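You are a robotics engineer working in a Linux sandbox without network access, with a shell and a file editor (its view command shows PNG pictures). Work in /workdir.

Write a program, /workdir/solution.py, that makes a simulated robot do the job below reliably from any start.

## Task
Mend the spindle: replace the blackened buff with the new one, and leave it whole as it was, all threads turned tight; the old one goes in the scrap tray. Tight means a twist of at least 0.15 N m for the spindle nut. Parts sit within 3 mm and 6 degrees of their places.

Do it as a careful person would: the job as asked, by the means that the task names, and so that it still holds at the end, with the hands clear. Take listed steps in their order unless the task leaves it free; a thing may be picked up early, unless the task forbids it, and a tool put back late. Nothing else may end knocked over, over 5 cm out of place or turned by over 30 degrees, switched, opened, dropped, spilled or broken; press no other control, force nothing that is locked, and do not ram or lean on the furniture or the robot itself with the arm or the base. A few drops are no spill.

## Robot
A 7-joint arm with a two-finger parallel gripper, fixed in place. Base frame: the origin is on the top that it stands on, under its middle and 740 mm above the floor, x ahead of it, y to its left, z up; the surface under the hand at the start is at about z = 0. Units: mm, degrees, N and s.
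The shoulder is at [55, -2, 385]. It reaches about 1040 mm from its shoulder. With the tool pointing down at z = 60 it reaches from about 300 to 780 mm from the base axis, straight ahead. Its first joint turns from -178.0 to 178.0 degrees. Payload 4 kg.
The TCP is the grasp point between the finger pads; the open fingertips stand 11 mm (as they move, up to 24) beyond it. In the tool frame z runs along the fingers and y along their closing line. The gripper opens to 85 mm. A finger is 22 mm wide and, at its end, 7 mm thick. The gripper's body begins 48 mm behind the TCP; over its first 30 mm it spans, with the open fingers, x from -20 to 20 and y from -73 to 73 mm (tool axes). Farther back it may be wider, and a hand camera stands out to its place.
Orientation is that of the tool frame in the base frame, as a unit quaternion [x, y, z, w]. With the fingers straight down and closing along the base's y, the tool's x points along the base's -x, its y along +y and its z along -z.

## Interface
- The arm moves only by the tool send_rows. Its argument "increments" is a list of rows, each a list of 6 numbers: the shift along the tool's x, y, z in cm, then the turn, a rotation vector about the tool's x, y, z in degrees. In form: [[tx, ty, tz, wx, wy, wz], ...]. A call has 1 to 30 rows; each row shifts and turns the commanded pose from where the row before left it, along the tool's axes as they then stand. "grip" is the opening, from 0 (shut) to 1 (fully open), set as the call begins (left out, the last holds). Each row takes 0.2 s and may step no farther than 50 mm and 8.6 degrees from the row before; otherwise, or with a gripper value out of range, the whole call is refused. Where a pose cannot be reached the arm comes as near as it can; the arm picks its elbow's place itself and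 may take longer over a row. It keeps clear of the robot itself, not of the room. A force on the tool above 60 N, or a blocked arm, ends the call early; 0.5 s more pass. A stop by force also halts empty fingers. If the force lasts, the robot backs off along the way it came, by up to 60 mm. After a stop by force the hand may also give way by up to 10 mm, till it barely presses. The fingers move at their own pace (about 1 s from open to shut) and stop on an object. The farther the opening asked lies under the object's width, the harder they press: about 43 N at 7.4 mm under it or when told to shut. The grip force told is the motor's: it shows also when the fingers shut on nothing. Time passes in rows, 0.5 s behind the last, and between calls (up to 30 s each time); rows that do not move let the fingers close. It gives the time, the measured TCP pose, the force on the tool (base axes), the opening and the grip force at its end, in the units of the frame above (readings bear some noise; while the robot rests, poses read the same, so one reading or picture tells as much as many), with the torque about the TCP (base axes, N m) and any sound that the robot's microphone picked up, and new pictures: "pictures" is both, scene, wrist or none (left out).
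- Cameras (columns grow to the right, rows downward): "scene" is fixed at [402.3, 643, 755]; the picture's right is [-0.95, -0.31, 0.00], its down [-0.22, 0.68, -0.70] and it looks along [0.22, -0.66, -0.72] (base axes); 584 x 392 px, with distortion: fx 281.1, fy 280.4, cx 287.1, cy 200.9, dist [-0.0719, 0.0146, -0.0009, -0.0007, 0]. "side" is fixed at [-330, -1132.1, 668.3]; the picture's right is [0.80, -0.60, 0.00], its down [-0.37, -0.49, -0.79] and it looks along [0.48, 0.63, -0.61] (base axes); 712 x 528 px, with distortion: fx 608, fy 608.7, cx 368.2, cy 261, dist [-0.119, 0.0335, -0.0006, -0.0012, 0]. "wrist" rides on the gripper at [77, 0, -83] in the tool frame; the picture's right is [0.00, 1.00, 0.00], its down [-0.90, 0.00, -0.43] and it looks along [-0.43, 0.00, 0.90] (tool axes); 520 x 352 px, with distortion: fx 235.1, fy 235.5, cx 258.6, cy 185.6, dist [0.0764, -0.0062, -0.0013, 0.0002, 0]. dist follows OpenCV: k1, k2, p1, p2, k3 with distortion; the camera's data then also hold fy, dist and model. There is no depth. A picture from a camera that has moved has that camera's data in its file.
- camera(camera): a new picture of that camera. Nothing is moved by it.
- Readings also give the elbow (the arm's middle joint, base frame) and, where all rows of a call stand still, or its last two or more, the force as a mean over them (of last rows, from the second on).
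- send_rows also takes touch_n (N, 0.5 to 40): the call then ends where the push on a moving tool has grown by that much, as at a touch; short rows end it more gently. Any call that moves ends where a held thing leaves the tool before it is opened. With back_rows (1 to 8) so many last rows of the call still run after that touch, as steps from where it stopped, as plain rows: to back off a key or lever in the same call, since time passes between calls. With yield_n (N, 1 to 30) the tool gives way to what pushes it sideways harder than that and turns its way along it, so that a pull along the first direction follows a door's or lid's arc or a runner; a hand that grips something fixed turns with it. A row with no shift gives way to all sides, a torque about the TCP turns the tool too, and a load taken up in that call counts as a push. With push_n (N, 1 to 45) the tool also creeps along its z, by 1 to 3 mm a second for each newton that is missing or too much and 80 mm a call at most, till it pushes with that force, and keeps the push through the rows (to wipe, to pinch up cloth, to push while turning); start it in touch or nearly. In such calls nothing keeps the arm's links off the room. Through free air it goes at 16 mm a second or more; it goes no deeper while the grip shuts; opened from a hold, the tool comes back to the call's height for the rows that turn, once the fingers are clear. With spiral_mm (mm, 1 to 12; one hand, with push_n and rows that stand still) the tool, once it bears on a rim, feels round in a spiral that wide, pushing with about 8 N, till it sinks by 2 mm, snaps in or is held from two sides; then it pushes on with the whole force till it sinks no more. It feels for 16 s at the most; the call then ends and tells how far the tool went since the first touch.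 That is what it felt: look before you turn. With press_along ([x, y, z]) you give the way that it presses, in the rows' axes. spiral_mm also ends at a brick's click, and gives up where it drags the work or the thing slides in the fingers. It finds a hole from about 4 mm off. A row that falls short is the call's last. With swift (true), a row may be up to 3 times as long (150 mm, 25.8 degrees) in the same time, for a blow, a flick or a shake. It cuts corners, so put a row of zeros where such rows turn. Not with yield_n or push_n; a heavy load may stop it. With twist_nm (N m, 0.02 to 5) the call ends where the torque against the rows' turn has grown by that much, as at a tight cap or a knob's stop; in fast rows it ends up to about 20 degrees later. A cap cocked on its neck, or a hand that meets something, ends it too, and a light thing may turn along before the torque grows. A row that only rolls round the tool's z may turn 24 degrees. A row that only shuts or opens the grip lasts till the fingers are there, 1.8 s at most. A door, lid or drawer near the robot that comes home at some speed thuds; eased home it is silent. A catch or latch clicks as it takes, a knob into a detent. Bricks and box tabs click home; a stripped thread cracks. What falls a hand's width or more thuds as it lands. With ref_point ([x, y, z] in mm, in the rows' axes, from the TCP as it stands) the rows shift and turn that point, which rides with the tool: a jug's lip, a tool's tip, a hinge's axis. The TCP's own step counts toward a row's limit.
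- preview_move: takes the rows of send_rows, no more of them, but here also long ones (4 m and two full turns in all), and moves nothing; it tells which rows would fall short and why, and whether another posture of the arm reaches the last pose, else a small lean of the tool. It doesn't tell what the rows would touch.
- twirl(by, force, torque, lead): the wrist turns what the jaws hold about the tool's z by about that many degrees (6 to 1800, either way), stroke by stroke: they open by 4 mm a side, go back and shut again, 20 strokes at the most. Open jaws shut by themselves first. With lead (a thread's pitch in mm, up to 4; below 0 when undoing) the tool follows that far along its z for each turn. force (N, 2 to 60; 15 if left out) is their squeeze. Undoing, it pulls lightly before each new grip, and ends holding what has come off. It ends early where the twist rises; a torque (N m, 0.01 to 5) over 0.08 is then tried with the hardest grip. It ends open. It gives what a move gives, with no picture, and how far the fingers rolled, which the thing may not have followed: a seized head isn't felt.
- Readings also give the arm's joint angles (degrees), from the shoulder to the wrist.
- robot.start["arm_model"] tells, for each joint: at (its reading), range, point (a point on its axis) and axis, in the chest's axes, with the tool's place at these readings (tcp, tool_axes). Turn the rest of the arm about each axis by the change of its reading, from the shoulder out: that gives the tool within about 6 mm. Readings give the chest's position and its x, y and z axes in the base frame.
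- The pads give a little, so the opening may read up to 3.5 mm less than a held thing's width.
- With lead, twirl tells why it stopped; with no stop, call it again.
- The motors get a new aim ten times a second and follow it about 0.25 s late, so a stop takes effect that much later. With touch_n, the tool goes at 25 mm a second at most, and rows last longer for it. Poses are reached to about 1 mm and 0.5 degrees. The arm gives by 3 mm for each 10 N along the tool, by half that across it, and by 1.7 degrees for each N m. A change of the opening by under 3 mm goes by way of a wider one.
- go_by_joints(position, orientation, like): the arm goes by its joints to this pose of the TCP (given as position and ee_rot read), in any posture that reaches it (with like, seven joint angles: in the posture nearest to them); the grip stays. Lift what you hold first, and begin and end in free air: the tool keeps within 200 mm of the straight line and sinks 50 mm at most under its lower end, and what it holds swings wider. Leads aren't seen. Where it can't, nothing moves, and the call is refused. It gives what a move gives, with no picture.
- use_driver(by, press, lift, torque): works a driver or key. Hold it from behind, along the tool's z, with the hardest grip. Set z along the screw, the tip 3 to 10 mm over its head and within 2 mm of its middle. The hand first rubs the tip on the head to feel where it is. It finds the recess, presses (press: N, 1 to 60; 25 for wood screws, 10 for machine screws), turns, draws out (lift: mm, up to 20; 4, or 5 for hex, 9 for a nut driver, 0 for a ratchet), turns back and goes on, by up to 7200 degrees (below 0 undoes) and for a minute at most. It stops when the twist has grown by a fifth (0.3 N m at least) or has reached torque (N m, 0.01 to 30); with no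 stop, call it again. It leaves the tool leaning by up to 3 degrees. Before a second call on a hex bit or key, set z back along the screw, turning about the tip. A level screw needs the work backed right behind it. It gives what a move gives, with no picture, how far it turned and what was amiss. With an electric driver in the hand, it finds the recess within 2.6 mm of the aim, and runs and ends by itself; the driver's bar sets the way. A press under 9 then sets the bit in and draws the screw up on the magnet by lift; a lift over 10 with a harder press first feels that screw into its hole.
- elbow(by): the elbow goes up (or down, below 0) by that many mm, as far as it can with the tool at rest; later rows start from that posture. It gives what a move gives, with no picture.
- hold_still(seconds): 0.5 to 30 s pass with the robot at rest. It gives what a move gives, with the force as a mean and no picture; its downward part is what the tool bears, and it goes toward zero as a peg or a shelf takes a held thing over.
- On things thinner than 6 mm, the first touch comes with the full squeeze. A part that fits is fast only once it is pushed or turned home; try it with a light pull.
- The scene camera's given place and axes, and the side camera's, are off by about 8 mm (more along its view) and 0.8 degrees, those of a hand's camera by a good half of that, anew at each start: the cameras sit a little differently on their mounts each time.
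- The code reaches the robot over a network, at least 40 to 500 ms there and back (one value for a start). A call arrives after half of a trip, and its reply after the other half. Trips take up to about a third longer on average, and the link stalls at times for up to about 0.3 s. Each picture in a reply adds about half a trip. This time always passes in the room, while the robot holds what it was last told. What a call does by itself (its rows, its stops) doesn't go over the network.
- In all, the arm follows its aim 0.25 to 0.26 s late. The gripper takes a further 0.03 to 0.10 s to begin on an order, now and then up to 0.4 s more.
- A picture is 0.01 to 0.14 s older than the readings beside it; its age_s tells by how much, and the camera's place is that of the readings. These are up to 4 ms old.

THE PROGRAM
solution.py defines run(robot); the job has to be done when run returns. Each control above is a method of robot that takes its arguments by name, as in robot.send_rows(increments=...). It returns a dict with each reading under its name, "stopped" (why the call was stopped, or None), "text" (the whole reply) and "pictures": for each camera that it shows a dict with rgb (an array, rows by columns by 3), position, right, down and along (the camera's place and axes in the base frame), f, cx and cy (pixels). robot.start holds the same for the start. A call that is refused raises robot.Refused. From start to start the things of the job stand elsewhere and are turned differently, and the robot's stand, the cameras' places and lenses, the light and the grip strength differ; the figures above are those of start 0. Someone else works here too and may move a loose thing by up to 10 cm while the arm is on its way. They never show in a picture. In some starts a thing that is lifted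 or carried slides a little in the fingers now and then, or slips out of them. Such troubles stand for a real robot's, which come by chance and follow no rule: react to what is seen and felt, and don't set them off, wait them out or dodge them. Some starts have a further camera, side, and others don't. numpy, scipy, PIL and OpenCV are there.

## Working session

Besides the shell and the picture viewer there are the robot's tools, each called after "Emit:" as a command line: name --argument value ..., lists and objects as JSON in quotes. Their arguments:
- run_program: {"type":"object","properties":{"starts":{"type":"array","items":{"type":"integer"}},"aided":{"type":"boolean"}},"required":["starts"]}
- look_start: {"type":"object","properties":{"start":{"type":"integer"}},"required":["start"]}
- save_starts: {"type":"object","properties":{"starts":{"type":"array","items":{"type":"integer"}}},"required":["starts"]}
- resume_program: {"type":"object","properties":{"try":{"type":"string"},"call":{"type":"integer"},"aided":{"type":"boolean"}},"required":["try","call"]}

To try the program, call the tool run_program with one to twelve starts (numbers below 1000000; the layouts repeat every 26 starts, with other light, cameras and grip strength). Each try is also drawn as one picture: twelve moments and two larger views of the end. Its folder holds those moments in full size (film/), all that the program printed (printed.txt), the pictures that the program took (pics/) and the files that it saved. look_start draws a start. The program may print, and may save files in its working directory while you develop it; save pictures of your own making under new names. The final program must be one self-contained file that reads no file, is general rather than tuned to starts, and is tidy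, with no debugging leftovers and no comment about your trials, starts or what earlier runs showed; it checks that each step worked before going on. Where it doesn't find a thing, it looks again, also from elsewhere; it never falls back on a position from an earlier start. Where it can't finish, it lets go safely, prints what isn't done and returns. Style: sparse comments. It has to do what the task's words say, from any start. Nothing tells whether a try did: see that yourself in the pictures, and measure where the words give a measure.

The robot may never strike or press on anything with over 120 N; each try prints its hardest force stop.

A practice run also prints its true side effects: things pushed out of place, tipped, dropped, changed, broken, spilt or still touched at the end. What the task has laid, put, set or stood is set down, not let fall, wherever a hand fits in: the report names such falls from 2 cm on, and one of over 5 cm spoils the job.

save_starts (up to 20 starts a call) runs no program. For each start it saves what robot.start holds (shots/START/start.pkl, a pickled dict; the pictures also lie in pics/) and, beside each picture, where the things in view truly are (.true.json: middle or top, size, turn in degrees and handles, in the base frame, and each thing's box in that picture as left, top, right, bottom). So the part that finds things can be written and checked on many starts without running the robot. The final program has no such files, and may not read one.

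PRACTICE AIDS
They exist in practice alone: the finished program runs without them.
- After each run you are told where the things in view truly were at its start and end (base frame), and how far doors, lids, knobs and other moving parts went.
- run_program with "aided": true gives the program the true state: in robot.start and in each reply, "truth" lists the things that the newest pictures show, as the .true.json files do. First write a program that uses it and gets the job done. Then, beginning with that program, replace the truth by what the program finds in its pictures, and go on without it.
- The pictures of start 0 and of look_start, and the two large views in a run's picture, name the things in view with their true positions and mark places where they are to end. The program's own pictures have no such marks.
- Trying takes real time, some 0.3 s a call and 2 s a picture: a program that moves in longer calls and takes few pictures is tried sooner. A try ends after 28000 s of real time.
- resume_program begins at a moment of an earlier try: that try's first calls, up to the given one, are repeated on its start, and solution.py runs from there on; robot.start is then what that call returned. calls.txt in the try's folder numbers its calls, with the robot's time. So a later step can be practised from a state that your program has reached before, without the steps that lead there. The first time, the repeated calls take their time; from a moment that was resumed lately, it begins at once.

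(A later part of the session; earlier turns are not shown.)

```bash
cd /workdir; cat dev/src/1_vision.py dev/src/2_find.py
```

```text
"""Replaces the blackened buff on the polishing spindle. Units: mm, degrees, N, N m."""
from collections import namedtuple

import cv2
import numpy as np
from scipy import ndimage
from scipy.optimize import least_squares, minimize
from scipy.spatial.transform import Rotation

UP = np.array([0.0, 0.0, 1.0])

# Colours as log(R/G), log(B/G), taken against the bench's own.
BENCH, WHITE, STEEL, BLUE, WOOD, YELLOW, RED, GREEN, DARK, PLATE, UNSEEN = range(11)
TINTS = {(0, 0): BENCH, (0.15, 0.02): WHITE, (0.125, 0.1): STEEL, (0.06, 0.16): BLUE, (0.31, -0.19): WOOD,
         (0.33, -0.52): YELLOW, (0.14, -0.38): YELLOW, (0.7, 0): RED, (-0.35, -0.1): GREEN}

# width: where it is gripped; seat: its underside on the spindle; grip: TCP over its underside;
# face: inner radius, outer radius and height of the ring that shows its colour;
# rims, the edges seen from above, and profile, its outline: (radius, height).
Part = namedtuple("Part", "name width radius height seat grip colours face rims profile")
CAP = Part("cap", 18, 9, 20, 143, 26.5, (RED,), (0, 8, 12), ((8.8, 16),), ((9, 0), (9, 16), (5, 20)))
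NUT = Part("nut", 27, 13.5, 15, 127, 25.7, (YELLOW,), (5.5, 12.5, 15),
           ((13.5, 15.4), (4.2, 15.4)), ((7.5, 0), (7.5, 4), (13.5, 4), (13.5, 15)))
FLANGE = Part("flange", 24, 20, 12, 114, 29.5, (BLUE, DARK), (7, 18, 6),
              ((20.3, 2.5), (11.7, 12.3), (5.8, 12.3)), ((20, 0), (20, 3), (12, 6), (12, 12)))
COTTON = Part("cotton wheel", 53, 27, 18, 96, 23.8, (YELLOW,), (7, 24, 18),
              ((27.1, 16.8), (5.3, 18)), ((27, 0), (27, 18)))
SPACER = Part("spacer", 24, 12, 14, 82, 26.4, (WHITE, STEEL, DARK), (6.5, 11, 14),
              ((12, 14), (5.5, 14)), ((12, 0), (12, 14)))
OLD_BUFF = Part("blackened buff", 52, 27, 16, 66, 23.0, (DARK,), (7, 24, 14),
                ((27.2, 13), (5.4, 14.3)), ((27, 0), (27, 15)))
BUFF = OLD_BUFF._replace(name="new buff", colours=(WHITE,))
ONE_WAY = (CAP, NUT, FLANGE)
PLATE_HALF, PLATE_TOP, BOARD_TOP = 60.0, 12.0, 9.0


def flat(p, z=0.0):
    return np.array([p[0], p[1], z], float)


def bearing(p):
    return np.degrees(np.arctan2(p[1], p[0]))


def towards(heading):
    a = np.radians(heading)
    return np.stack([np.cos(a), np.sin(a), np.zeros_like(a)], -1)


def ring(centre, radius, z, n=36):
    return flat(centre, z) + radius * towards(np.arange(n) * 360.0 / n)


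def disc(radius):
    n = int(radius)
    return np.hypot(*np.mgrid[-n:n + 1, -n:n + 1]) <= radius


def apart(p, q):
    return np.linalg.norm((p - q)[..., :2], axis=-1)


def square(centre, half, yaw, z):
    return flat(centre, z) + half * np.sqrt(2) * towards(yaw + 45 + np.arange(4) * 90.0)


def grid(centre, half, step, z):
    t = np.arange(-half, half + step / 2, step)
    return np.stack(np.broadcast_arrays(centre[0] + t[:, None], centre[1] + t[None], z), -1)


class Shot:
    """A picture, its colour classes and its camera; mount corrects the camera's given pose."""

    def __init__(self, picture, mount=np.zeros(6), bench=None):
        self.picture = picture
        self.set_mount(mount)
        rgb = picture["rgb"].astype(np.float32)
        self.tone = cv2.GaussianBlur(rgb, (0, 0), 0.6) / 100
        self.redness = self.tone @ np.float32([1, -1.2, 0])
        log = np.log(cv2.GaussianBlur(rgb, (0, 0), 0.9) + 4)
        light, tint = log[..., 1], log[..., [0, 2]] - log[..., [1]]
        lit = light > 3.6
        if bench is None:
            bench = np.median(tint[lit & (tint[..., 0] <= np.percentile(tint[lit][:, 0], 12))], 0)
        for _ in range(3):
            alike = lit & (np.abs(tint - bench).max(-1) < 0.05)
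            if alike.sum() > 3000:
                bench = np.median(tint[alike], 0)
        self.bench = bench
        self.blueness = self.tone @ np.float32([0, -2 * np.exp(bench[1]), 2])
        self.tint = (tint - bench).astype(np.float32)
        self.light = light - (np.median(light[alike]) if alike.any() else 4.5)
        nearest = np.linalg.norm(self.tint[:, :, None] - np.float32(list(TINTS)), axis=-1).argmin(-1)
        self.colour = np.uint8(list(TINTS.values()))[nearest]
        self.colour[(self.light < -0.85) & np.isin(self.colour, (WHITE, STEEL, BLUE, WOOD))] = DARK

    def set_mount(self, mount):
        given = np.column_stack([self.picture[k] for k in ("right", "down", "along")])
        self.origin = self.picture["position"] + given @ mount[:3]
        self.axes = given @ Rotation.from_rotvec(mount[3:], degrees=True).as_matrix()

    def project(self, points):
        c = self.picture
        local = (np.asarray(points, float) - self.origin) @ self.axes
        depth = np.maximum(local[..., 2], 1e-3)
        x, y = np.clip(local[..., 0] / depth, -1.5, 1.5), np.clip(local[..., 1] / depth, -1.5, 1.5)
        k1, k2, p1, p2, k3 = c.get("dist", np.zeros(5))
        r2 = x * x + y * y
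        gain = 1 + r2 * (k1 + r2 * (k2 + r2 * k3))
        u = c["f"] * (x * gain + 2 * p1 * x * y + p2 * (r2 + 2 * x * x)) + c["cx"]
        v = c.get("fy", c["f"]) * (y * gain + p1 * (r2 + 2 * y * y) + 2 * p2 * x * y) + c["cy"]
        return np.stack([u, v], -1)

    def on_plane(self, pixels, z):
        c = self.picture
        lens = np.array([[c["f"], 0, c["cx"]], [0, c.get("fy", c["f"]), c["cy"]], [0, 0, 1]])
        xy = cv2.undistortPoints(np.reshape(pixels, (-1, 1, 2)).astype(float), lens, np.array(c.get("dist", np.zeros(5))))
        rays = np.column_stack([xy[:, 0], np.ones(len(xy))]) @ self.axes.T
        return self.origin + rays * ((z - self.origin[2]) / np.minimum(rays[:, 2], -1e-3))[:, None]

    def edgy(self):
        return np.hypot(*np.gradient(self.light)) > 0.07

    def pixels(self, points):
        u, v = np.rint(self.project(points)).astype(int).T
        return v.clip(0, self.colour.shape[0] - 1), u.clip(0, self.colour.shape[1] - 1)

    def covered(self, points):
        """The pixels within the convex outline of these points."""
        outline = cv2.convexHull(np.rint(16 * self.project(points)).astype(np.int32))
        return cv2.fillConvexPoly(np.zeros_like(self.colour), outline, 1, shift=4) > 0

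    def hide(self, points):
        self.colour[self.covered(points)] = UNSEEN

    def colour_at(self, points):
        u, v = np.moveaxis(np.rint(self.project(points)).astype(int), -1, 0)
        rows, columns = self.colour.shape
        inside = (u >= 0) & (u < columns) & (v >= 0) & (v < rows)
        return np.where(inside, self.colour[v.clip(0, rows - 1), u.clip(0, columns - 1)], UNSEEN)

    def share(self, points, *colours):
        return np.isin(self.colour_at(points), colours).mean()

    def edges(self, image, points, tangents, reach):
        """Seeks the edge across each model point: its normal, its place along that, and its strength."""
        pixels = self.project(points)
        normals = (self.project(points + tangents) - pixels)[:, ::-1] * [1, -1]
        normals /= np.linalg.norm(normals, axis=1, keepdims=True) + 1e-9
        steps = np.arange(-reach - 1, reach + 1.1, 0.5)
        u, v = np.moveaxis((pixels[:, None] + steps[:, None] * normals[:, None]).astype(np.float32), -1, 0)
        profile = np.atleast_3d(cv2.remap(image, u, v, cv2.INTER_CUBIC, borderMode=cv2.BORDER_REPLICATE))
        slope = np.linalg.norm(profile[:, 2:] - profile[:, :-2], axis=-1)
        k = (slope[:, 1:-1] * np.exp(-0.5 * (steps[2:-2] / reach) ** 2)).argmax(1) + 1
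        before, peak, after = (slope[np.arange(len(k)), k + i] for i in (-1, 0, 1))
        shift = np.clip(0.5 * (after - before) / np.maximum(2 * peak - before - after, 1e-6), -1, 1)
        return normals, (normals * pixels).sum(1) + steps[k + 1] + 0.5 * shift, peak


def fit_edges(model, x, spread, reaches):
    """Fits x so that the outlines of model(x), each (shot, image, points, tangents, used), lie on edges.

    Returns x and the share of the outlines that found an edge."""
    start = x = np.array(x, float)
    for reach in reaches:
        found = []
        for shot, image, points, tangents, used in model(x):
            normals, places, strength = shot.edges(image, points, tangents, reach)
            found.append((normals, places, np.minimum(strength / 0.05, 1) * used, used))

        def misses(y):
            return np.concatenate([(shot.project(points) * normals).sum(1) - places
                                   for (shot, _, points, _, _), (normals, places, _, _) in zip(model(y), found)])

        weights = np.concatenate([f[2] for f in found])
        x = least_squares(lambda y: np.r_[misses(y) * weights, 0.3 * (y - start) / spread], x,
                          loss="cauchy", f_scale=0.15 * reach + 0.1, max_nfev=12).x
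    return x, ((np.abs(misses(x)) < 0.8) & (weights > 0.5)).sum() / max(sum(f[3].sum() for f in found), 1)


def spot_spindle(shot):
    """The likeliest red cap over a yellow wheel over a blue plate, with a score."""
    count, _, stats, middles = cv2.connectedComponentsWithStats((shot.colour == RED).astype(np.uint8))
    best = (0.0, None)
    for i in range(1, count):
        p = shot.on_plane(middles[i], CAP.seat + 11)[0]
        size = np.sqrt(stats[i, cv2.CC_STAT_AREA]) * np.linalg.norm(p - shot.origin) / shot.picture["f"]
        if 10 < size < 32 and 250 < np.hypot(*p[:2]) < 850:
            wheel = shot.share(ring(p, 23, COTTON.seat + 15), YELLOW, WOOD)
            plate = shot.share(ring(p, 50, PLATE_TOP), BLUE)
            best = max(best, (wheel * plate, flat(p)), key=lambda b: b[0])
    return best


def plate_outline(centre, yaw):
    normals = np.repeat(towards(yaw + np.arange(4) * 90.0), 14, 0)
    tangents = np.cross(UP, normals)
    return flat(centre) + PLATE_HALF * normals + tangents * np.tile(np.linspace(-54, 54, 14), 4)[:, None], normals


def plate_match(shot, centre, yaw, margin=7):
    points, normals = plate_outline(centre, yaw)
    points = points + PLATE_TOP * UP
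    return shot.share(points - margin * normals, BLUE) - shot.share(points + margin * normals, BLUE)


def plate_edges(shot, centre, yaw):
    points, normals = plate_outline(centre, yaw)
    near = ((shot.picture["position"] - points) * normals).sum(1) > 0
    points = points + np.where(near, 0, PLATE_TOP)[:, None] * UP
    clear = (shot.colour_at(points - 7 * normals) == BLUE) & (shot.colour_at(points + 7 * normals) == BENCH)
    return shot, shot.blueness, points, np.cross(UP, normals), clear


def fit_plate(shot, centre, yaw, reach):
    """The stand's middle and yaw within reach of centre, or None if too little of its plate shows."""
    for step, half, turns in ((8, reach, (-24, -12, 0, 12, 24)), (3, 6, (-6, -3, 0, 3, 6)))[reach < 8:]:
        centre, yaw = max(((p, yaw + turn) for p in grid(centre, half, step, 0.0).reshape(-1, 3) for turn in turns),
                          key=lambda g: sum(plate_match(shot, *g, margin) for margin in (step, 2 * step)))
    x, quality = fit_edges(lambda x: [plate_edges(shot, x, x[2])], [*centre[:2], yaw], np.array([10, 10, 5]), (5, 3, 2))
    sides = plate_edges(shot, x, x[2])[4].reshape(2, 2, -1).sum((0, 2))
    return (flat(x), x[2]) if quality > 0.7 and sides.min() >= 5 and sides.sum() >= 16 else None


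def calibrate(shots, centre):
    """Fits the spindle's axis and the hand camera's mount to the outlines of the cap and the plate."""
    def model(x):
        outlines = []
        for shot in shots:
            shot.set_mount(x[4:])
            normals = towards(np.arange(0, 360, 10.0))
            near = normals @ (shot.picture["position"] - flat(centre)) > 0
            points = flat(x, CAP.seat) + x[3] * normals + np.where(near, 0, CAP.rims[0][1])[:, None] * UP
            outlines += [plate_edges(shot, x, x[2]),
                         (shot, shot.redness, points, np.cross(UP, normals), np.ones(len(points), bool))]
        return outlines

    yaw = max(np.arange(0, 90, 2.0), key=lambda yaw: sum(plate_match(shot, centre, yaw) for shot in shots))
    x, quality = fit_edges(model, [*centre[:2], yaw, CAP.radius, 0, 0, 0, 0, 0, 0],
                           np.array([20, 20, 10, 0.3, 4, 4, 4, 0.4, 0.4, 0.4]), (12, 8, 4, 2.5, 2))
    model(x)
    return flat(x), x[2], x[4:], quality


Pose = namedtuple("Pose", "base axis")
GROUNDS = {BENCH: 0.0, WOOD: BOARD_TOP, PLATE: PLATE_TOP, RED: 4.0}


def middle(part, pose):
    return pose.base + part.height / 2 * pose.axis


def lean(pose):
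    return np.degrees(np.arccos(np.clip(pose.axis[2], -1, 1)))


def body(part, pose):
    """Points on the part's outside, 20 for each circle of its profile."""
    first = np.cross(pose.axis, (0.6, 0.48, 0.64))
    first /= np.linalg.norm(first)
    circle = towards(np.arange(0, 360, 18.0))[:, :2] @ np.array([first, np.cross(pose.axis, first)])
    return np.vstack([pose.base + radius * circle + height * pose.axis for radius, height in part.profile])


def rim_outlines(shot, part, pose):
    """The part's top rims; for the cap, whose top is a cone, its outline."""
    across = np.cross(pose.axis, pose.base - shot.origin)
    across /= np.linalg.norm(across)
    outlines = []
    for radius, height in part.rims:
        turns = towards(np.linspace(0, 360, int(12 + 1.5 * radius), endpoint=False))
        normals = turns[:, :1] * across + turns[:, 1:2] * np.cross(pose.axis, across)
        heights = np.full(len(turns), float(height))
        if part is CAP:
            heights[turns[:, 1] > 0] = 0
        points = pose.base + radius * normals + heights[:, None] * pose.axis
        image = shot.redness if part is CAP else shot.tone
        outlines.append((shot, image, points, np.cross(pose.axis, normals), np.ones(len(points), bool)))
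    return outlines


def fit_part(shot, part, base, level):
    """Fits an upright part's pose; unless the ground is level, its height and lean are left open."""
    def pose(x):
        axis = Rotation.from_rotvec([x[3], x[4], 0], degrees=True).apply(UP)
        return Pose(x[:3] + part.height * (UP - axis), axis)

    spread = np.array([10, 10, 0.03, 0.03, 0.03] if level else [10, 10, 2, 6, 6])
    x, quality = fit_edges(lambda x: rim_outlines(shot, part, pose(x)), [*base, 0, 0], spread,
                           (3, 2) if level else (7, 5, 3, 2))
    return pose(x), quality


def candidates(shot, part, near, reach, allowed):
    """Up to four places where a patch of the part's colour and size shows, as (score, underside), best first."""
    inner, outer, height = part.face
    step = 1.5
    cells = grid(near, reach + 45, step, height)
    mask = np.isin(shot.colour_at(cells), part.colours).astype(np.float32)
    t = np.arange(-30, 31) * step
    r = np.hypot(t[:, None], t[None])
    face, around = (r >= inner) & (r <= outer), (r >= part.radius + 6) & (r <= part.radius + 11)
    score = cv2.filter2D(mask, -1, face / face.sum() - around / around.sum())
    peaks = (score == ndimage.maximum_filter(score, 15)) & (score > 0.25) & (apart(cells, near) <= reach)
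    found = []
    for i in map(tuple, np.argwhere(peaks)[np.argsort(-score[peaks])]):
        if len(found) < 4 and allowed(cells[i]) and all(apart(cells[i], p) > part.radius for _, p in found):
            around = shot.colour_at(ring(cells[i], part.radius + 9, 5))
            ground = GROUNDS[max(GROUNDS, key=lambda c: (around == c).sum())]
            found.append((score[i], flat(shot.on_plane(shot.project(cells[i]), ground + height)[0], ground)))
    return found


def find_upright(shot, part, found):
    """The pose of the part among the candidates if it stands on its face, level or a little aslant."""
    best, top = None, 1.15
    for score, place in found:
        pose, quality = fit_part(shot, part, place, True)
        if quality < 0.8 and part.radius > 15:
            leaning, better = fit_part(shot, part, place, False)
            if better > quality + 0.15:
                pose, quality = leaning, better
        if quality > 0.5 and score + quality > top:
            best, top = pose, score + quality
    return best


def overlap(shots, part, place):
    """A function that tells, from 0 to 1, how well a pose near this place covers the part's colour."""
    views = []
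    for shot in shots:
        size = shot.picture["f"] / np.linalg.norm(place - shot.origin)
        half = int((part.radius + 32) * size)
        corner = np.rint(shot.project(place + part.height / 2 * UP)) - half
        colour = cv2.warpAffine(shot.colour, np.c_[np.eye(2), -corner], (2 * half, 2 * half),
                                flags=cv2.INTER_NEAREST, borderValue=UNSEEN)
        views.append((shot, corner, np.isin(colour, part.colours), colour != UNSEEN, int(14 * size) + 1))

    def match(pose):
        points, shares = body(part, pose), []
        for shot, corner, coloured, seen, margin in views:
            pixels = np.rint(16 * (shot.project(points) - corner)).astype(np.int32)
            inside = np.zeros(seen.shape, np.uint8)
            for i in range(0, len(pixels) - 20, 20):
                cv2.fillConvexPoly(inside, cv2.convexHull(pixels[i:i + 40]), 1, shift=4)
            around = cv2.polylines(inside.copy(), [cv2.convexHull(pixels)], True, 1, margin, shift=4) > inside
            inside = inside > 0
            area = max((inside & seen).sum(), 0.7 * inside.sum(), 1)
            shares.append((inside & coloured).sum() / (area + (around & coloured).sum()))
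        return np.mean(shares)

    return match


def fit_tumbled(shots, part, place):
    """The resting pose, on its face, aslant or on its side, that fits the outlines best, and how well."""
    def resting(x, slant):
        axis = np.cos(np.radians(slant)) * UP + np.sin(np.radians(slant)) * towards(x[2])
        base = flat(x) - part.height / 2 * axis
        return Pose(base + (place[2] - body(part, Pose(base, axis))[:, 2].min()) * UP, axis)

    match, fits = overlap(shots, part, place), []
    for slant in (0, min(np.degrees(np.arcsin(6.5 / part.radius)), 35), 90):
        height = middle(part, resting((0, 0, 0), slant))[2]
        start = np.mean([s.on_plane(s.project(place + part.face[2] * UP), height)[0, :2] for s in shots], 0)
        turns = sorted(np.arange(0, 360, 20.0), key=lambda turn: -match(resting((*start, turn), slant)))
        for turn in (turns[0], turns[0] + 180, turns[0] + 90) if slant else (0,):
            x = np.array([*start, turn])
            fit = minimize(lambda x: -match(resting(x, slant)), x, method="Nelder-Mead", options=dict(
                initial_simplex=np.vstack([x, x + np.diag([4, 4, 15])]), xatol=0.5, fatol=0.003, maxfev=70))
            fits.append((-fit.fun - 0.03 * (0 < slant < 90) - 0.01 * (slant > 0), resting(fit.x, slant)))
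    return max(fits, key=lambda fit: fit[0])[::-1]


def turned_over(part, pose):
    return Pose(pose.base + part.height * pose.axis, -pose.axis)


def collar_shows(shots, pose):
    """Whether a nut that lies flat has its collar upward, where its top is otherwise plain."""
    points = np.vstack([ring(pose.base, radius, pose.base[2] + NUT.height - 1) for radius in (7.5, 8.5, 9.5)])
    return np.mean([shot.edgy()[shot.pixels(points)].mean() for shot in shots]) > 0.2


Tray = namedtuple("Tray", "centre yaw")


def find_tray(shot):
    """The largest red square that shows whole, or None."""
    mask = cv2.morphologyEx((shot.colour == RED).astype(np.uint8), cv2.MORPH_OPEN, np.ones((3, 3)))
    for outline in sorted(cv2.findContours(mask, cv2.RETR_EXTERNAL, cv2.CHAIN_APPROX_NONE)[0], key=len)[::-1][:3]:
        centre, size, yaw = cv2.minAreaRect(shot.on_plane(outline, 28)[:, :2].astype(np.float32))
        if 112 < min(size) and max(size) < 155:
            return Tray(flat(centre), yaw)
    return None


def orientation(heading, tilt=0.0):
    """Tool axes with x along the heading and the fingers leaning from straight down toward it."""
    ahead, t = towards(heading), np.radians(tilt)
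    x, z = np.cos(t) * ahead + np.sin(t) * UP, np.sin(t) * ahead - np.cos(t) * UP
    return np.column_stack([x, np.cross(z, x), z])


def fingertip(gap):
    """How far the fingertips stand beyond the TCP."""
    return np.sqrt(56.8 ** 2 - (gap / 2 - 5.4) ** 2) - 32


def grip_point(part, pose, heading, tilt, width):
    """Where the TCP goes so that the pads cover most of the part and keep off the ground."""
    sink = 11 * abs(np.sin(np.radians(tilt)))
    along, centre = orientation(heading, tilt)[:, 2], middle(part, pose)
    if abs(pose.axis[2]) < 0.5:
        tip = centre + along / -along[2] * min(9, part.radius - 1.5 - sink)
    else:
        tip = centre + (part.grip - fingertip(part.width) - part.height / 2 + sink) * UP
        tip += np.clip(0.27 * tilt, -9, 9) * towards(heading)
    return tip - fingertip(width) * along


def finger_corners(gap, side):
    half, tip = gap / 2, fingertip(gap) + 2
    section = ((half - 2, tip), (half + 10, tip), (half + 36, -35), (half + 36, -55), (half - 4, -55))
    return np.array([(x, side * y, z) for x in (-14, 14) for y, z in section])


# Points on the hand's body, its camera and the wrist; and round the fingers with what they hold.
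HAND = np.vstack([[(x, y * w, z) for x in (-20, 20) for y in np.linspace(-1, 1, 7) for w, z in ((60, -20), (73, -48))],
                  [(x, y, z) for x, z in ((55, -62), (100, -75), (100, -110)) for y in (-40, -20, 0, 20, 40)],
                  *[ring((0, 0), r, z, 12) for r, z in ((42, -85), (48, -140), (55, -200), (60, -260), (65, -320))]])
FINGERS = np.vstack([ring((0, 0), 28, 28, 12), [(0, y, 22) for y in (-48, 0, 48)]])


def hull(mask):
    outline = cv2.convexHull(np.argwhere(mask)[:, ::-1].astype(np.int32))
    return cv2.fillConvexPoly(np.zeros(mask.shape, np.uint8), outline, 1) > 0


class Worktop:
    """A map from above: the bare bench, its edge, and what stands tall."""

    STEP, HALF = 4.0, 560

    def __init__(self, shots, spindle, shoulder):
        self.spindle, self.shoulder = spindle, shoulder
        self.cells = grid(spindle, self.HALF, self.STEP, 0.0)
        seen = np.array([shot.colour_at(self.cells) for shot in shots])
        bare, wood = (seen == BENCH).any(0), (seen == WOOD).any(0)
        pale = ndimage.binary_opening((seen == WHITE).any(0) & ~bare & ~wood, disc(2))
        labels, count = ndimage.label(ndimage.binary_closing(pale, disc(1)))
        tall = np.zeros(bare.shape, bool)
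        for i in range(1, count + 1):
            if (labels == i).sum() * self.STEP ** 2 > 75 ** 2:
                tall |= hull(labels == i)
        self.bare = ndimage.binary_opening(~ndimage.binary_opening(~bare, disc(1)), disc(2)) & ~tall
        labels = ndimage.label(self.bare)[0]
        bench = hull(labels == np.bincount(labels[labels > 0]).argmax())
        self.from_tall = self.distance(~tall) - self.distance(tall)
        self.from_edge = self.distance(bench)

    def distance(self, mask):
        return ndimage.distance_transform_edt(mask) * self.STEP if not mask.all() else np.full(mask.shape, 1e3)

    def at(self, layer, points):
        index = np.rint((np.asarray(points)[..., :2] - self.cells[0, 0, :2]) / self.STEP).astype(int)
        index = index.clip(0, len(layer) - 1)
        return layer[index[..., 0], index[..., 1]]

    def within(self, centre, radius):
        return apart(self.cells, centre) < radius

    def clearance(self, points):
        """How far the points stay from the leaflet, which leans back, and from the spindle."""
        leaflet = np.where(points[:, 2] < 290, self.at(self.from_tall, points) + 0.45 * points[:, 2], 1e3)
        beside = apart(points, self.spindle) - np.where(points[:, 2] < 125, 27, 14)
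        return np.minimum(leaflet, np.maximum(beside, points[:, 2] - 163)).min()

    def spots(self, part, others):
        """Free places for the part, best first; others are the (place, radius) of what lies about."""
        free = self.bare.copy()
        for place, radius in others:
            free &= ~self.within(place, radius)
        room = self.distance(free) - part.radius
        away = np.linalg.norm(self.cells - self.spindle, axis=-1)
        reach = apart(self.cells, self.shoulder)
        cost = (away + 8 * np.maximum(40 - room, 0) + 4 * np.maximum(135 - away, 0)
                + 4 * np.maximum(90 - self.from_tall, 0) + 2 * np.maximum(100 - self.from_edge, 0))
        usable = ((room > 24) & (away > 112) & (self.from_tall > 60) & (self.from_edge > 45)
                  & (reach > 340) & (reach < 695))
        for spot in self.cells[usable][np.argsort(cost[usable])]:
            if self.at(self.from_tall, np.linspace(self.spindle, spot, 12)).min() > 40:
                yield spot
```

```bash
cd /workdir; cat dev/src/3_arm.py; cat dev/wrap.py
```

```text
class Failed(Exception):
    """The job cannot go on."""


class Slipped(Exception):
    """What the fingers held has left them."""


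def wrap(angle):
    return (angle + 180) % 360 - 180


def angles(axes):
    heading = bearing(axes[:, 1]) + 90
    return heading, np.degrees(np.arctan2(axes[2, 0], axes[:, 0] @ towards(heading)))


class Arm:
    """Moves by rows, keeping track of the commanded pose."""

    STILL = [0.0] * 6

    def __init__(self, robot):
        self.robot = robot
        self.held, self.width = None, 0.0
        self.heard = ""
        self.note(robot.start)
        self.aim, self.aim_axes = self.p, self.axes
        model = robot.start["arm_model"]
        shoulder, elbow, wrist = (np.array(model["point"][i]) for i in (1, 3, 5))
        self.shoulder = np.array(robot.start["chest position"]) + shoulder @ np.array(robot.start["chest axes"])
        self.upper, self.fore = np.linalg.norm(elbow - shoulder), np.linalg.norm(wrist - elbow)
        self.hand = np.linalg.norm(model["tcp"] - wrist)

    def note(self, reply):
        self.reply = reply
        self.p = np.array(reply["position"], float)
        self.axes = Rotation.from_quat(reply["ee_rot"]).as_matrix()
        self.gap = reply["finger_gap"]
        self.force = np.array(reply.get("mean force", reply["force"]), float)
        self.twist = reply["ft_torque"][2]
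        self.stopped = reply.get("stopped") or next((key for key in reply if "out of reach" in key), None)
        self.heard += str(reply.get("heard", ""))

    def reaches(self, p, axes):
        """Whether the pose can be had with the elbow up and the wrist neither straight nor at its stops."""
        wrist = p - self.hand * axes[:, 2] - self.shoulder
        far, span = np.linalg.norm(wrist), self.upper + self.fore
        if not 0.37 * span < far < span - 15:
            return False
        bend = np.arccos((far ** 2 + self.fore ** 2 - self.upper ** 2) / (2 * far * self.fore))
        slope, ahead = np.arcsin(wrist[2] / far) - bend, towards(bearing(wrist))
        along = axes[:, 2] @ (np.cos(slope) * ahead + np.sin(slope) * UP)
        inward = axes[:, 2] @ (np.sin(slope) * ahead - np.cos(slope) * UP)
        return -0.33 < along < 0.93 and inward > 0.05

    def send(self, rows, gap=None, pictures="none", **options):
        if gap is not None:
            options["grip"] = float(np.clip(gap / 85, 0, 1))
        while rows:
            part, rows = np.array(rows[:30], float), rows[30:]
            self.note(self.robot.send_rows(increments=part.tolist(), pictures="none" if rows else pictures, **options))
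            start = self.aim
            for row in part:
                self.aim = self.aim + self.aim_axes @ row[:3] * 10
                self.aim_axes = self.aim_axes @ Rotation.from_rotvec(row[3:], degrees=True).as_matrix()
            if self.stopped:
                way = self.aim - start
                if "row's line" in self.stopped and way.any() and not np.round(part[:, 3:], 1).any():
                    self.aim = start + way * ((self.p - start) @ way) / (way @ way)
                else:
                    self.adopt_pose()
                break
        if self.held and (self.gap < self.width - 5 or "left the tool" in (self.stopped or "")):
            raise Slipped(self.held.name)

    def adopt_pose(self):
        self.aim, self.aim_axes = self.p, self.axes

    def poses(self, start, end, step=45):
        """The poses between two (place, heading, tilt); the wrist turns the way that does not wind it up."""
        (p0, h0, t0), (p1, h1, t1) = start, end
        h1 = h0 + wrap(bearing(p1) - bearing(p0)) + wrap(h1 - bearing(p1)) - wrap(h0 - bearing(p0))
        count = int(max(np.linalg.norm(p1 - p0) / step, np.hypot(h1 - h0, t1 - t0) / 7.8)) + 1
        return [(p0 + s * (p1 - p0), orientation(h0 + s * (h1 - h0), t0 + s * (t1 - t0)))
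                for s in np.arange(1, count + 1) / count]

    def go(self, p, heading=None, tilt=0.0, step=45, first=0, still=0, **options):
        """Goes straight to p; first and still are the rows of rest before and after."""
        here, here_axes = self.aim, self.aim_axes
        if heading is None:
            count = int(np.linalg.norm(p - here) / step) + 1
            rows = [[*((p - here) @ here_axes / 10 / count), 0, 0, 0]] * count
        else:
            rows, now = [], angles(here_axes)
            askew = Rotation.from_matrix(here_axes.T @ orientation(*now)).as_rotvec(degrees=True)
            if np.linalg.norm(askew) > 0.7:
                count = int(np.linalg.norm(askew) / 8) + 1
                rows, here_axes = [[0, 0, 0, *(askew / count)]] * count, orientation(*now)
            for place, axes in self.poses((here, *now), (p, heading, tilt), step):
                rows.append([*((place - here) @ here_axes / 10),
                             *Rotation.from_matrix(here_axes.T @ axes).as_rotvec(degrees=True)])
                here, here_axes = place, axes
        self.send([self.STILL] * first + rows + [self.STILL] * still, **options)

    def go_z(self, z, **options):
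        self.go(flat(self.aim, z), **options)

    def go_exactly(self, p, heading, tilt=0.0, **options):
        for _ in range(3):
            self.go(p, heading, tilt, step=20, still=2, **options)
            miss, turn = self.p - self.aim, Rotation.from_matrix(self.aim_axes.T @ self.axes).as_rotvec()
            if np.linalg.norm(miss * [1, 1, 0.6]) < 0.9 and np.linalg.norm(turn) < np.radians(0.8):
                return
            self.aim = self.aim + 0.7 * miss
            self.aim_axes = self.aim_axes @ Rotation.from_rotvec(0.7 * turn).as_matrix()

    def set_gap(self, gap, **options):
        self.send([self.STILL], gap, **options)

    def roll(self, turn, lift=0.0, rise=0.0, gap=None, **options):
        """Sets the grip, shifts up by lift, then turns clockwise as seen from above while going up by rise."""
        count = int(abs(turn) / 8.2) + 1
        rows = [self.STILL] * (gap is not None) + [[0, 0, -lift / 10, 0, 0, 0]]
        self.send(rows + [[0, 0, -rise / 10 / count, 0, 0, turn / count]] * count, gap, **options)

    def feel_for_hole(self, width):
        self.send([self.STILL] * 3, push_n=8, spiral_mm=width, press_along=(-UP @ self.axes).tolist())
        self.adopt_pose()

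    def tidy_posture(self):
        """Brings the elbow back up and undoes a flipped wrist; call it in free air."""
        q = self.reply["joint angles"]
        if q[5] < 0 or abs(q[4]) > 100:
            self.go_z(max(self.aim[2], 330))
            self.note(self.robot.go_by_joints(position=self.p.tolist(), orientation=list(self.reply["ee_rot"]),
                                              like=[float(bearing(self.p)), 40, 0, 67, 0, 73, 0]))
            self.adopt_pose()
        elif abs(q[2] + 0.23 * wrap(angles(self.axes)[0] - bearing(self.p))) > 30:
            self.note(self.robot.elbow(by=200))
            self.adopt_pose()


# ---- development wrapper ----
import pickle as _pk, traceback as _tb, sys as _sys
np.set_printoptions(precision=1, suppress=True, linewidth=200)
_log = None
_N = {'cap':'tip cap','nut':'spindle nut','flange':'clamp flange','cotton wheel':'stitched cotton wheel','spacer':'wheel spacer','new buff':'buff','blackened buff':'blackened buff'}
def L(*a):
    print(*a, file=_log, flush=True)
class _Spy:
    def __init__(s, r):
        s.r = r; s.start = r.start; s.Refused = r.Refused; s.n = 0; s.T = {}; s.rel = None; s.done = set(); s.rng = np.random.default_rng(int(abs(r.start['pictures']['wrist']['rgb'].astype(int).sum())))
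    def __getattr__(s, name):
        f = getattr(s.r, name)
        def call(**k):
            o = None; a = _job.arm
            if INJECT and name == 'send_rows' and a.held and 'grip' not in k and not {'push_n', 'twist_nm'} & set(k) and _phase not in s.done and k.get('touch_n') != 3:
                rows = k['increments']
                for i, row in enumerate(rows):
                    if any(row) and np.abs(row[:3]).max() > 0.25 and s.rng.random() < 0.07:
                        s.done.add(_phase); L('INJECT', a.held.name, i, len(rows))
                        if i: f(increments=rows[:i])
                        f(increments=rows[i:i + 2], grip=min(1, (a.width + 8) / 85))
                        o = dict(f(increments=[[0.0] * 6], grip=(a.width - 10) / 85)); o['stopped'] = 'row 1: the held thing left the tool (injected)'
                        break
            if o is None: o = f(**k)
            s.n += 1
            fr = _sys._getframe(1); who = []
            while fr and len(who) < 9:
                n = fr.f_code.co_name
                if n not in ('send', 'inner', '<lambda>', 'carry', 'run', '_run', '<listcomp>', '<genexpr>') and fr.f_globals is globals(): who.append(n)
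                fr = fr.f_back
            opt = {a: (round(b * 85) if a == 'grip' else b) for a, b in k.items() if a not in ('increments', 'pictures', 'press_along')}
            if 'position' in o:
                h, t = angles(Rotation.from_quat(o['ee_rot']).as_matrix())
                L(s.n, o['clock'], '/'.join(who[::-1]), len(k.get('increments', [])), opt or '', np.array(o['position']), f'h{h:.0f} t{t:.0f}', 'F', np.array(o.get('mean force', o['force'])), 'Mz', o['ft_torque'][2], 'g', o['finger_gap'],
                  'q', np.round(o['joint angles']).astype(int)[[2, 4, 5, 6]], (o['stopped'] or '').partition(': ')[2][:34], o.get('heard', ''), [v for a, v in o.items() if 'out of reach' in a] or '')
            else: L(s.n, name, o.get('text', '')[:200] if name != 'camera' else '')
            a = _job.arm; hn = a.held and _N[a.held.name]
            for t in o.get('truth') or []:
                c = t.get('centre') or t.get('top')
                if t['name'] == 'wheel spacer' and 57 < c[2] < 61 and _job.spindle is not None and np.hypot(*(np.array(c) - _job.spindle)[:2]) < 4 and t.get('tilt') == 0: continue
                old = s.T.get(t['name']); new = (c, t.get('tilt'))
                if t['name'] == hn and 'position' in o:
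                    rel = (np.array(c) - o['position']) @ Rotation.from_quat(o['ee_rot']).as_matrix()
                    if s.rel is None or s.rel[0] != hn: s.rel = (hn, rel); L('      HELD', hn, rel, t.get('tilt'))
                    elif np.abs(rel - s.rel[1]).max() > 1.9: L('      SLID', hn, rel, rel - s.rel[1], c, t.get('tilt')); s.rel = (hn, rel)
                    s.T[t['name']] = ([0, 0, -999], 0); continue
                if old is None or np.abs(np.array(old[0]) - new[0]).max() > 1.5 or abs((old[1] or 0) - (new[1] or 0)) > 1:
                    L('      TRUE' if old is None or old[0][2] == -999 else '      MOVED', t['name'], *new); s.T[t['name']] = new
            if not hn: s.rel = None
            if (o.get('pictures') or {}).get('wrist'):
                d = dict(o['pictures']['wrist']); a = _job.arm
                if 'position' in o: d.update(p=np.array(o['position']), R=Rotation.from_quat(o['ee_rot']).as_matrix(), gap=o['finger_gap'])
                else: d.update(p=a.p, R=a.axes, gap=a.gap)
                d.update(truth={t['name']: t for t in o.get('truth') or []}, mount=_job.mount, bench=_job.bench, held=a.held and a.held.name, grasp=_job.grasp and tuple(_job.grasp), spindle=_job.spindle, who=who, part=_phase and _phase[0], state=dict(plate_yaw=_job.plate_yaw, tray=_job.tray and tuple(_job.tray), places={q.name: v for q, v in _job.places.items()}, mounted={q.name: v for q, v in _job.mounted.items()}))
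                _pk.dump(d, open(f'w{s.n:03d}.pkl', 'wb'))
            return o
        return call
def _short(v):
    if isinstance(v, Part): return v.name
    if isinstance(v, (float, np.floating)): return f'{v:.2f}'
    if isinstance(v, np.ndarray): return np.array2string(v, precision=2)
    if isinstance(v, (tuple, list)): return '(' + ' '.join(_short(x) for x in v) + ')'
    return str(v) if v is None or isinstance(v, (bool, int, str, np.bool_)) else '.'
def _trace(ns, name):
    f = ns[name] if isinstance(ns, dict) else getattr(ns, name)
    def inner(*a, **k):
        r = f(*a, **k); L('    #', name, _short([x for x in a if isinstance(x, Part)]), '->', _short(r)); return r
    ns.__setitem__(name, inner) if isinstance(ns, dict) else setattr(ns, name, inner)
for _n in ('calibrate', 'find_upright', 'collar_shows', 'fit_tumbled', 'find_tray', 'spot_spindle', 'find_fallen', 'fit_plate'):
    if _n in globals(): _trace(globals(), _n)
for _n in ('pick', 'tighten', 'feel_on_spindle', 'set_down', 'slide_on'):
    if hasattr(Job, _n): _trace(Job, _n)
INJECT = False; LAST = 99
_phase = None
_carry = Job.carry
def _c(self, part, deliver):
    global _phase
    _phase = (part.name, deliver.__name__); L('STEP', *_phase)
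    try: _carry(self, part, deliver)
    except Failed as e:
        L('FAILED', e)
        if not INJECT or deliver.__name__ == 'put_on': raise
        print('dev: failed', e); self.withdraw()
Job.carry = _c
_steps = Job.steps
def _drill(self, part):
    spy = self.arm.robot; rng = spy.rng; first = [True]
    def dropit(part):
        if not first: return self.park(part)
        first.clear(); a = self.arm
        h = bearing(self.spindle); d = towards(rng.uniform(0, 360)); r = rng.uniform(10, 110)
        self.travel(flat(self.spindle + (r - 40) * d, OVER_SPINDLE), h, self.upright_tilt())
        rows = [[*((20 if rng.random() < .5 else 35) * d @ a.aim_axes / 10), 0, 0, 0]] * 2
        a.send(rows); L('INJECT', part.name, round(r))
        a.held = None; a.send(rows[:1], a.width + 8); a.held = part
        raise Slipped(part.name)
    if part.name in _lost: return
    try: _carry(self, part, dropit)
    except Failed as e:
        L('FAILED', e); print('dev: failed', e); _lost.add(part.name); self.withdraw()
_lost = set()
def _mysteps(self):
    if LAST > 0: return list(_steps(self))[:LAST]
    def one(p):
        global _phase
        _phase = (p.name, 'drill'); L('STEP', *_phase); _drill(self, p)
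    return list(_steps(self))[:6] + [('drill', lambda p=p: one(p)) for p in ([NUT, CAP, SPACER, FLANGE, NUT, CAP, SPACER, COTTON] * 4)[:-LAST]]
Job.steps = _mysteps
_init = Job.__init__
def _i(self, robot):
    global _job
    _job = self; _init(self, robot)
Job.__init__ = _i
_run = run
def run(robot):
    global _log
    _log = open('log.txt', 'w')
    try: _run(_Spy(robot))
    except Exception:
        L(_tb.format_exc()); print(_tb.format_exc()[-600:])
```

```bash
cd /workdir; sed -n 1,330p dev/src/4_job.py
```

```text
SPINDLE_TIP = 155.0
OVER_SPINDLE = 205.0
CAMERA = np.array([77.0, 0.0, -83.0])
BUFF_TILT = 35.0  # straight from above, the palm would meet the spindle's tip before the fingers reach a buff
ASIDE = 75.0  # a leaning hand heads this far left, with the wrist bent and away from the leaflet
THREAD_START, PITCH = 134.5, 1.25
STROKE, STROKE_FROM = 192.0, -72.0
LEAD = PITCH * STROKE / 360
STROKES = int((THREAD_START - NUT.seat) / LEAD) + 1
TIGHT = 0.28
STACK = (CAP, NUT, FLANGE, COTTON, SPACER)


class Job:
    def __init__(self, robot):
        self.arm = Arm(robot)
        self.start_pictures = robot.start["pictures"]
        self.mount, self.bench, self.top = np.zeros(6), None, None
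        self.spindle = self.plate_yaw = self.plate_bias = self.tray = self.grasp = self.buff_spot = None
        self.mounted = {part: part.seat for part in (OLD_BUFF, *STACK)}
        self.places = {}
        self.fallen = set()
        self.blocked = []

    # Looking

    def shot(self):
        arm = self.arm
        picture = (arm.reply.get("pictures") or {}).get("wrist") or arm.robot.camera(camera="wrist")["pictures"]["wrist"]
        shot = Shot(picture, self.mount, self.bench)
        for side in (-1, 1):
            shot.hide(arm.p + finger_corners(arm.gap, side) @ arm.axes.T)
        return shot

    def look(self, p, heading, tilt=0.0, **options):
        if self.top:
            self.travel(p, heading, tilt, still=2, pictures="wrist", **options)
        else:
            self.arm.go(p, heading, tilt, still=2, pictures="wrist", **options)
        return self.shot()

    def overviews(self, centre):
        heading = bearing(centre)
        yield self.look(flat(centre - 60 * towards(heading), 370), heading, gap=85)
        yield self.look(flat(centre + 20 * towards(heading), 350), heading, 20)

    def spindle_guesses(self):
        yield from sorted((spot_spindle(Shot(p)) for p in self.start_pictures.values()), key=lambda g: -g[0])
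        ahead, height = bearing(self.arm.p), max(self.arm.p[2], 350)
        for swing in (0, -30, 30):
            for turn in (0, 75, -75):
                p = flat(470 * towards(ahead + swing), height)
                yield spot_spindle(self.look(p, ahead + swing + turn, 12))

    def survey(self):
        for score, guess in self.spindle_guesses():
            if score < 0.25:
                continue
            shots = list(self.overviews(guess))
            (score, centre), (other_score, other) = map(spot_spindle, shots)
            if min(score, other_score) < 0.25 or np.linalg.norm(centre - other) > 25:
                continue
            heading = bearing(centre)
            self.arm.go(flat(centre, 260), heading)
            shots += [self.look(flat(centre, OVER_SPINDLE), heading + turn) for turn in (100, 15, -70)]
            score, close = spot_spindle(shots[3])
            if score < 0.25:
                continue
            self.spindle, self.plate_yaw, self.mount, quality = calibrate(shots, close)
            if quality > 0.6:
                break
        else:
            raise Failed("the spindle was not found")
        self.bench = shots[1].bench
        self.top = Worktop(shots, self.spindle, self.arm.shoulder)
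        self.tray = find_tray(shots[1])
        if self.tray is None:
            self.tray = self.search_tray()
        for shot in shots:
            pose = find_upright(shot, BUFF, candidates(shot, BUFF, self.spindle, 480, self.on_worktop))
            if pose:
                self.places[BUFF] = pose.base
                break
        else:
            self.places[BUFF] = self.spindle - 180 * towards(heading)
            self.locate(BUFF)
        self.buff_spot = next(self.spots(BUFF), None)

    def on_worktop(self, p):
        return (self.top.at(self.top.from_tall, p) > -10 and self.top.at(self.top.from_edge, p) > 0
                and apart(p, self.spindle) > 28 and 230 < np.hypot(*p[:2]) < 950)

    def views_round(self, near):
        """Pictures of the bench round the place, then of all the bench."""
        p = flat(near * np.clip(np.hypot(*near[:2]), 420, 660) / np.hypot(*near[:2]), 300)
        for turn in (0, 80, -70):
            yield self.look(p, bearing(near) + turn, 15, gap=85)
        ahead = bearing(self.spindle)
        for reach in (680, 400):
            for turn in (0, 80, -70):
                yield self.look(flat(reach * towards(ahead), 340), ahead + turn, 15)

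    def close_view(self, near, back=0):
        """A picture of the place from as close as the hand has room, with the hand so far back from it."""
        options = []
        for rank, (height, tilt, more) in enumerate(((110, 0, 0), (205, 0, 0), (170, 25, 110), (205, 0, -90))):
            for turn in range(-120, 121, 20):
                heading = bearing(near) + turn
                p, axes = flat(near - (back + more) * towards(heading), height), orientation(heading, tilt)
                if self.room(p, axes, np.vstack([HAND, FINGERS])) > 10:
                    hidden = self.top.clearance(np.linspace(flat(near, 15), p + axes @ CAMERA, 12)[3:]) < 20
                    options.append((20 * rank + 0.1 * abs(turn) + 50 * hidden, turn, p, heading, tilt))
        if not options:
            return None
        return self.look(*min(options, key=lambda option: option[0])[2:], gap=70)

    def cleared(self, shot, part):
        """Masks in the picture what could be mistaken for the part."""
        plate = shot.covered(square(self.spindle, PLATE_HALF + 4, self.plate_yaw, PLATE_TOP)) & (shot.colour == BLUE)
        if plate.any():
            shot.colour[plate & (shot.light > np.median(shot.light[plate]) - 0.25)] = PLATE
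        for radius, low, high in ((20, PLATE_TOP, 40), (28, 40, 52), (14, 52, 66), (8, 66, SPINDLE_TIP)):
            shot.hide(np.vstack([ring(self.spindle, radius, z) for z in (low, high)]))
        known = {**self.places, **{other: flat(self.spindle, z) for other, z in self.mounted.items()}}
        for other, p in known.items():
            if other is not part and set(other.colours) & set(part.colours):
                shot.hide(np.vstack([ring(p, other.radius + 2, p[2] + z) for z in (0, other.height)]))
        if part is CAP:
            shot.hide(np.vstack([square(self.tray.centre, 66, self.tray.yaw, z) for z in (0, 31)]))
        return shot

    def search_tray(self):
        for shot in self.views_round(self.spindle + 180 * towards(bearing(self.spindle))):
            tray = find_tray(shot)
            if tray:
                return tray
        raise Failed("the scrap tray was not found")

    def sightings(self, part):
        """Where the part was last, then the places where something like it shows."""
        near, seen = self.places[part], []
        yield near
        for shot in self.views_round(near):
            found = candidates(self.cleared(shot, part), part, near, 520, self.on_worktop)
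            for pose, match in sorted((fit_tumbled([shot], part, p) for _, p in found), key=lambda fit: -fit[1]):
                if match > 0.45 and all(apart(pose.base, p) > 25 for p in seen):
                    seen.append(pose.base)
                    yield flat(middle(part, pose))

    def measure(self, part, near):
        """The part's pose if it shows near this place, else None, and the picture."""
        shot = self.close_view(near)
        found = candidates(self.cleared(shot, part), part, near, 130, self.on_worktop) if shot else []
        upright = find_upright(shot, part, found)
        if upright and part not in self.fallen and overlap([shot], part, upright.base)(upright) > 0.6:
            return upright, shot
        fits = [(*fit_tumbled([shot], part, p), p) for _, p in found]
        pose, match, place = max(fits, key=lambda fit: fit[1], default=(None, 0, None))
        if match < 0.45 or apart(middle(part, pose), near) > 20:
            return (pose if match >= 0.45 else None), shot
        above = self.close_view(near, CAMERA[0])
        shots = [shot, self.cleared(above, part)] if above else [shot]
        pose, match = fit_tumbled(shots, part, place)
        if upright and overlap(shots, part, place)(upright) > match - 0.04:
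            pose = upright
        if part is NUT and lean(pose) < 60 and collar_shows(shots, pose):
            pose = turned_over(part, pose)
        return (pose if match > 0.5 else None), shots[-1]

    def locate(self, part):
        for near in self.sightings(part):
            for _ in range(3):
                pose, shot = self.measure(part, near)
                if pose is None:
                    break
                last, near = near, flat(middle(part, pose), body(part, pose)[:, 2].min())
                if apart(near, last) <= 20:
                    self.places[part] = near
                    return pose, shot
        raise Failed(f"the {part.name} was not found")

    # Moving about

    def room(self, p, axes, shape=HAND):
        """How far the hand stays from what stands tall; 0 if the pose is out of reach."""
        return self.top.clearance(p + shape @ axes.T) if self.arm.reaches(p, axes) else 0

    def travel(self, p, heading, tilt=0.0, **options):
        """Goes up, across at the lowest height that is clear, and down; if need be, it turns nearer the base."""
        arm, shape = self.arm, np.vstack([HAND, FINGERS])
        here, goal = (arm.aim, *angles(arm.aim_axes)), (p, heading, tilt)

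        def at_ease(place, heading, _):
            out = flat(place - arm.shoulder)
            return place + out * (np.clip(np.linalg.norm(out), 420, 620) / np.linalg.norm(out) - 1), heading, 0.0

        def faults(route):
            way = [pose for leg in zip(route, route[1:]) for pose in arm.poses(*leg, 12)]
            return (10 * sum(self.top.clearance(q + shape @ axes.T) < 9 for q, axes in way)
                    + sum(not arm.reaches(*pose) for pose in way))

        routes = []
        for height in (90.0, OVER_SPINDLE, 260.0, 330.0):
            start, end = ((flat(q, max(q[2], height)), h, t) for q, h, t in (here, goal))
            routes += [(faults(route), route) for route in ([start, end], [start, at_ease(*start), at_ease(*end), end])]
            if min(count for count, _ in routes) == 0:
                break
        start, *across = min(routes, key=lambda route: route[0])[1]
        if start[0][2] > here[0][2] + 3:
            arm.go(start[0])
        for pose in across if across[-1][0][2] > p[2] else across[:-1]:
            arm.go(*pose, gap=options.get("gap"))
        arm.go(*goal, **options)

    def headings(self, p, tilt, best):
        """The headings, with their costs, at which the hand has room over this place."""
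        for turn in range(-120, 121, 15):
            heading = bearing(p) + turn
            axes = orientation(heading, tilt)
            room = self.room(flat(p, 12) - 15 * axes[:, 2], axes)
            if room > 8:
                yield 0.1 * abs(turn - best) + max(30 - room, 0), heading

    def spots(self, part):
        others = [(p, other.radius) for other, p in self.places.items() if other is not part] + self.blocked
        if self.buff_spot is not None and part is not BUFF:
            others.append((self.buff_spot, BUFF.radius))
        for spot in self.top.spots(part, others):
            if part not in (BUFF, OLD_BUFF) or min(self.headings(spot, BUFF_TILT, ASIDE), default=(99,))[0] < 4:
                yield spot

    # Holding

    def close_on(self, part, pose, width):
        arm = self.arm
        arm.set_gap(width - 10)
        if abs(arm.gap - width) > 3.5:
            arm.set_gap(min(width + 14, 85))
            return False
        axis = pose.axis @ arm.axes * ([1, 0, 1] if width == part.width else [0, 1, 0])
        axis /= np.linalg.norm(axis)
        self.grasp = Pose((middle(part, pose) - arm.p) @ arm.axes * [1, 0, 1] - part.height / 2 * axis, axis)
        arm.held, arm.width = part, width
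        return True

    def let_go(self, room=12):
        self.arm.held = None
        self.arm.set_gap(self.arm.width + room)

    def upright_tilt(self):
        """The hand's tilt that brings the held part as near upright as the bench allows."""
        x, y, z = self.grasp.axis
        return 0.0 if abs(y) > 0.7 else float(np.clip(np.degrees(np.arctan2(x, -z)), -25, 58))

    def holding_at(self, place, heading):
        """The TCP's pose that stands the held part on this place."""
        tilt = self.upright_tilt()
        points = body(self.arm.held, self.grasp) @ orientation(heading, tilt).T
        return place - flat(points.mean(0), points[:, 2].min()), heading, tilt

    def grips(self, part, pose, shot):
        """The ways to grip a loose part, best first: (pose, heading, tilt, width, fit for the spindle)."""
        work_tilt, ahead, top = self.work_heading(part)[1], bearing(pose.base), bearing(pose.axis)
        round_about = ahead + np.arange(-150, 151, 15)
        if lean(pose) < 60:
            ways = [(100 * abs(np.sin(np.radians(heading - top)) * np.hypot(*pose.axis[:2]))
                     + (0 if lean(pose) < 7 and tilt == work_tilt else 14 + 0.2 * abs(tilt)), pose, heading, tilt, part.width)
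                    for heading in round_about for tilt in (0, BUFF_TILT, -25, 50)]
        elif lean(pose) > 120:
            ways = [(0.1 * tilt, pose, heading, tilt, part.width) for heading in round_about for tilt in (-25, 55)]
        else:
            ways = [(0.3 * (tilt + 20), pose, top, tilt, part.width) for tilt in (-20, 0, 30)]
            if part in ONE_WAY:
                ways += [(28 - 0.3 * tilt, pose, top + 180, tilt, part.width) for tilt in (50, 30, 0)]
            else:
                ways += [(cost, turned_over(part, pose), top + 180, tilt, width) for cost, _, _, tilt, width in ways]
            ways += [(35 + 0.2 * abs(tilt), pose, top + side, tilt, part.height)
                     for side in (-90, 90) for tilt in (0, -25, 30, 50)]
        clutter = shot.edgy() & ~ndimage.binary_dilation(shot.covered(body(part, pose)), iterations=5)
        options = []
        for cost, seen_as, heading, tilt, width in ways:
            turn, axes = wrap(heading - ahead), orientation(heading, tilt)
            p = grip_point(part, seen_as, heading, tilt, width)
            room = self.room(p, axes)
            if room < 6 or abs(turn) > 150:
                continue
            landing = np.array([flat(p + (fingertip(width) * axes[:, 2]), self.places[part][2] + 3)
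                                + x * towards(heading) + side * y * axes[:, 1] for side in (-1, 1)
                                for x in np.arange(-15, 16, 2) for y in np.arange(4, 21, 2) + width / 2])
            cost += 300 * clutter[shot.pixels(landing)].mean() + max(30 - room, 0) + 0.1 * abs(turn - ASIDE * (tilt > 20))
            options.append((cost, seen_as, heading, tilt, width, lean(pose) < 7 and tilt == work_tilt))
        return [option[1:] for option in sorted(options, key=lambda option: option[0])]

    def pick(self, part, pose, heading, tilt, width):
        arm = self.arm
        p = grip_point(part, pose, heading, tilt, width)
        above = p + max(30, body(part, pose)[:, 2].max() - p[2] + 30) * UP
        self.travel(above + 4 * UP, heading, tilt, gap=width + 13)
        arm.go_exactly(above, heading, tilt)
        if np.linalg.norm(arm.p - above) < 3:
            arm.go(p, step=5, touch_n=4)
            if arm.stopped:
                arm.go_z(arm.p[2] + 1.5)
            if arm.p[2] < p[2] + 7 and self.close_on(part, pose, width):
                del self.places[part]
        arm.go_z(max(90, above[2]), step=20)
        return arm.held is part

    def fetch(self, part):
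        """Takes a loose part up ready for the spindle, standing it on a free spot first if need be."""
        missed = []
        for _ in range(9):
            pose, shot = self.locate(part)
            grip = next((grip for grip in self.grips(part, pose, shot)
                         if all(abs(wrap(grip[1] - heading)) > 25 or abs(grip[2] - tilt) > 25
                                for heading, tilt in missed)), None)
            if grip is None and not missed:
                break
            if grip and self.pick(part, *grip[:4]):
                if grip[4]:
                    return self.fallen.discard(part)
                self.park(part, ASIDE)
                missed = []
            else:
                missed = missed + [grip[1:3]] if grip else []
        raise Failed(f"the {part.name} could not be picked up")

    def set_down(self, place, heading, room=12):
```

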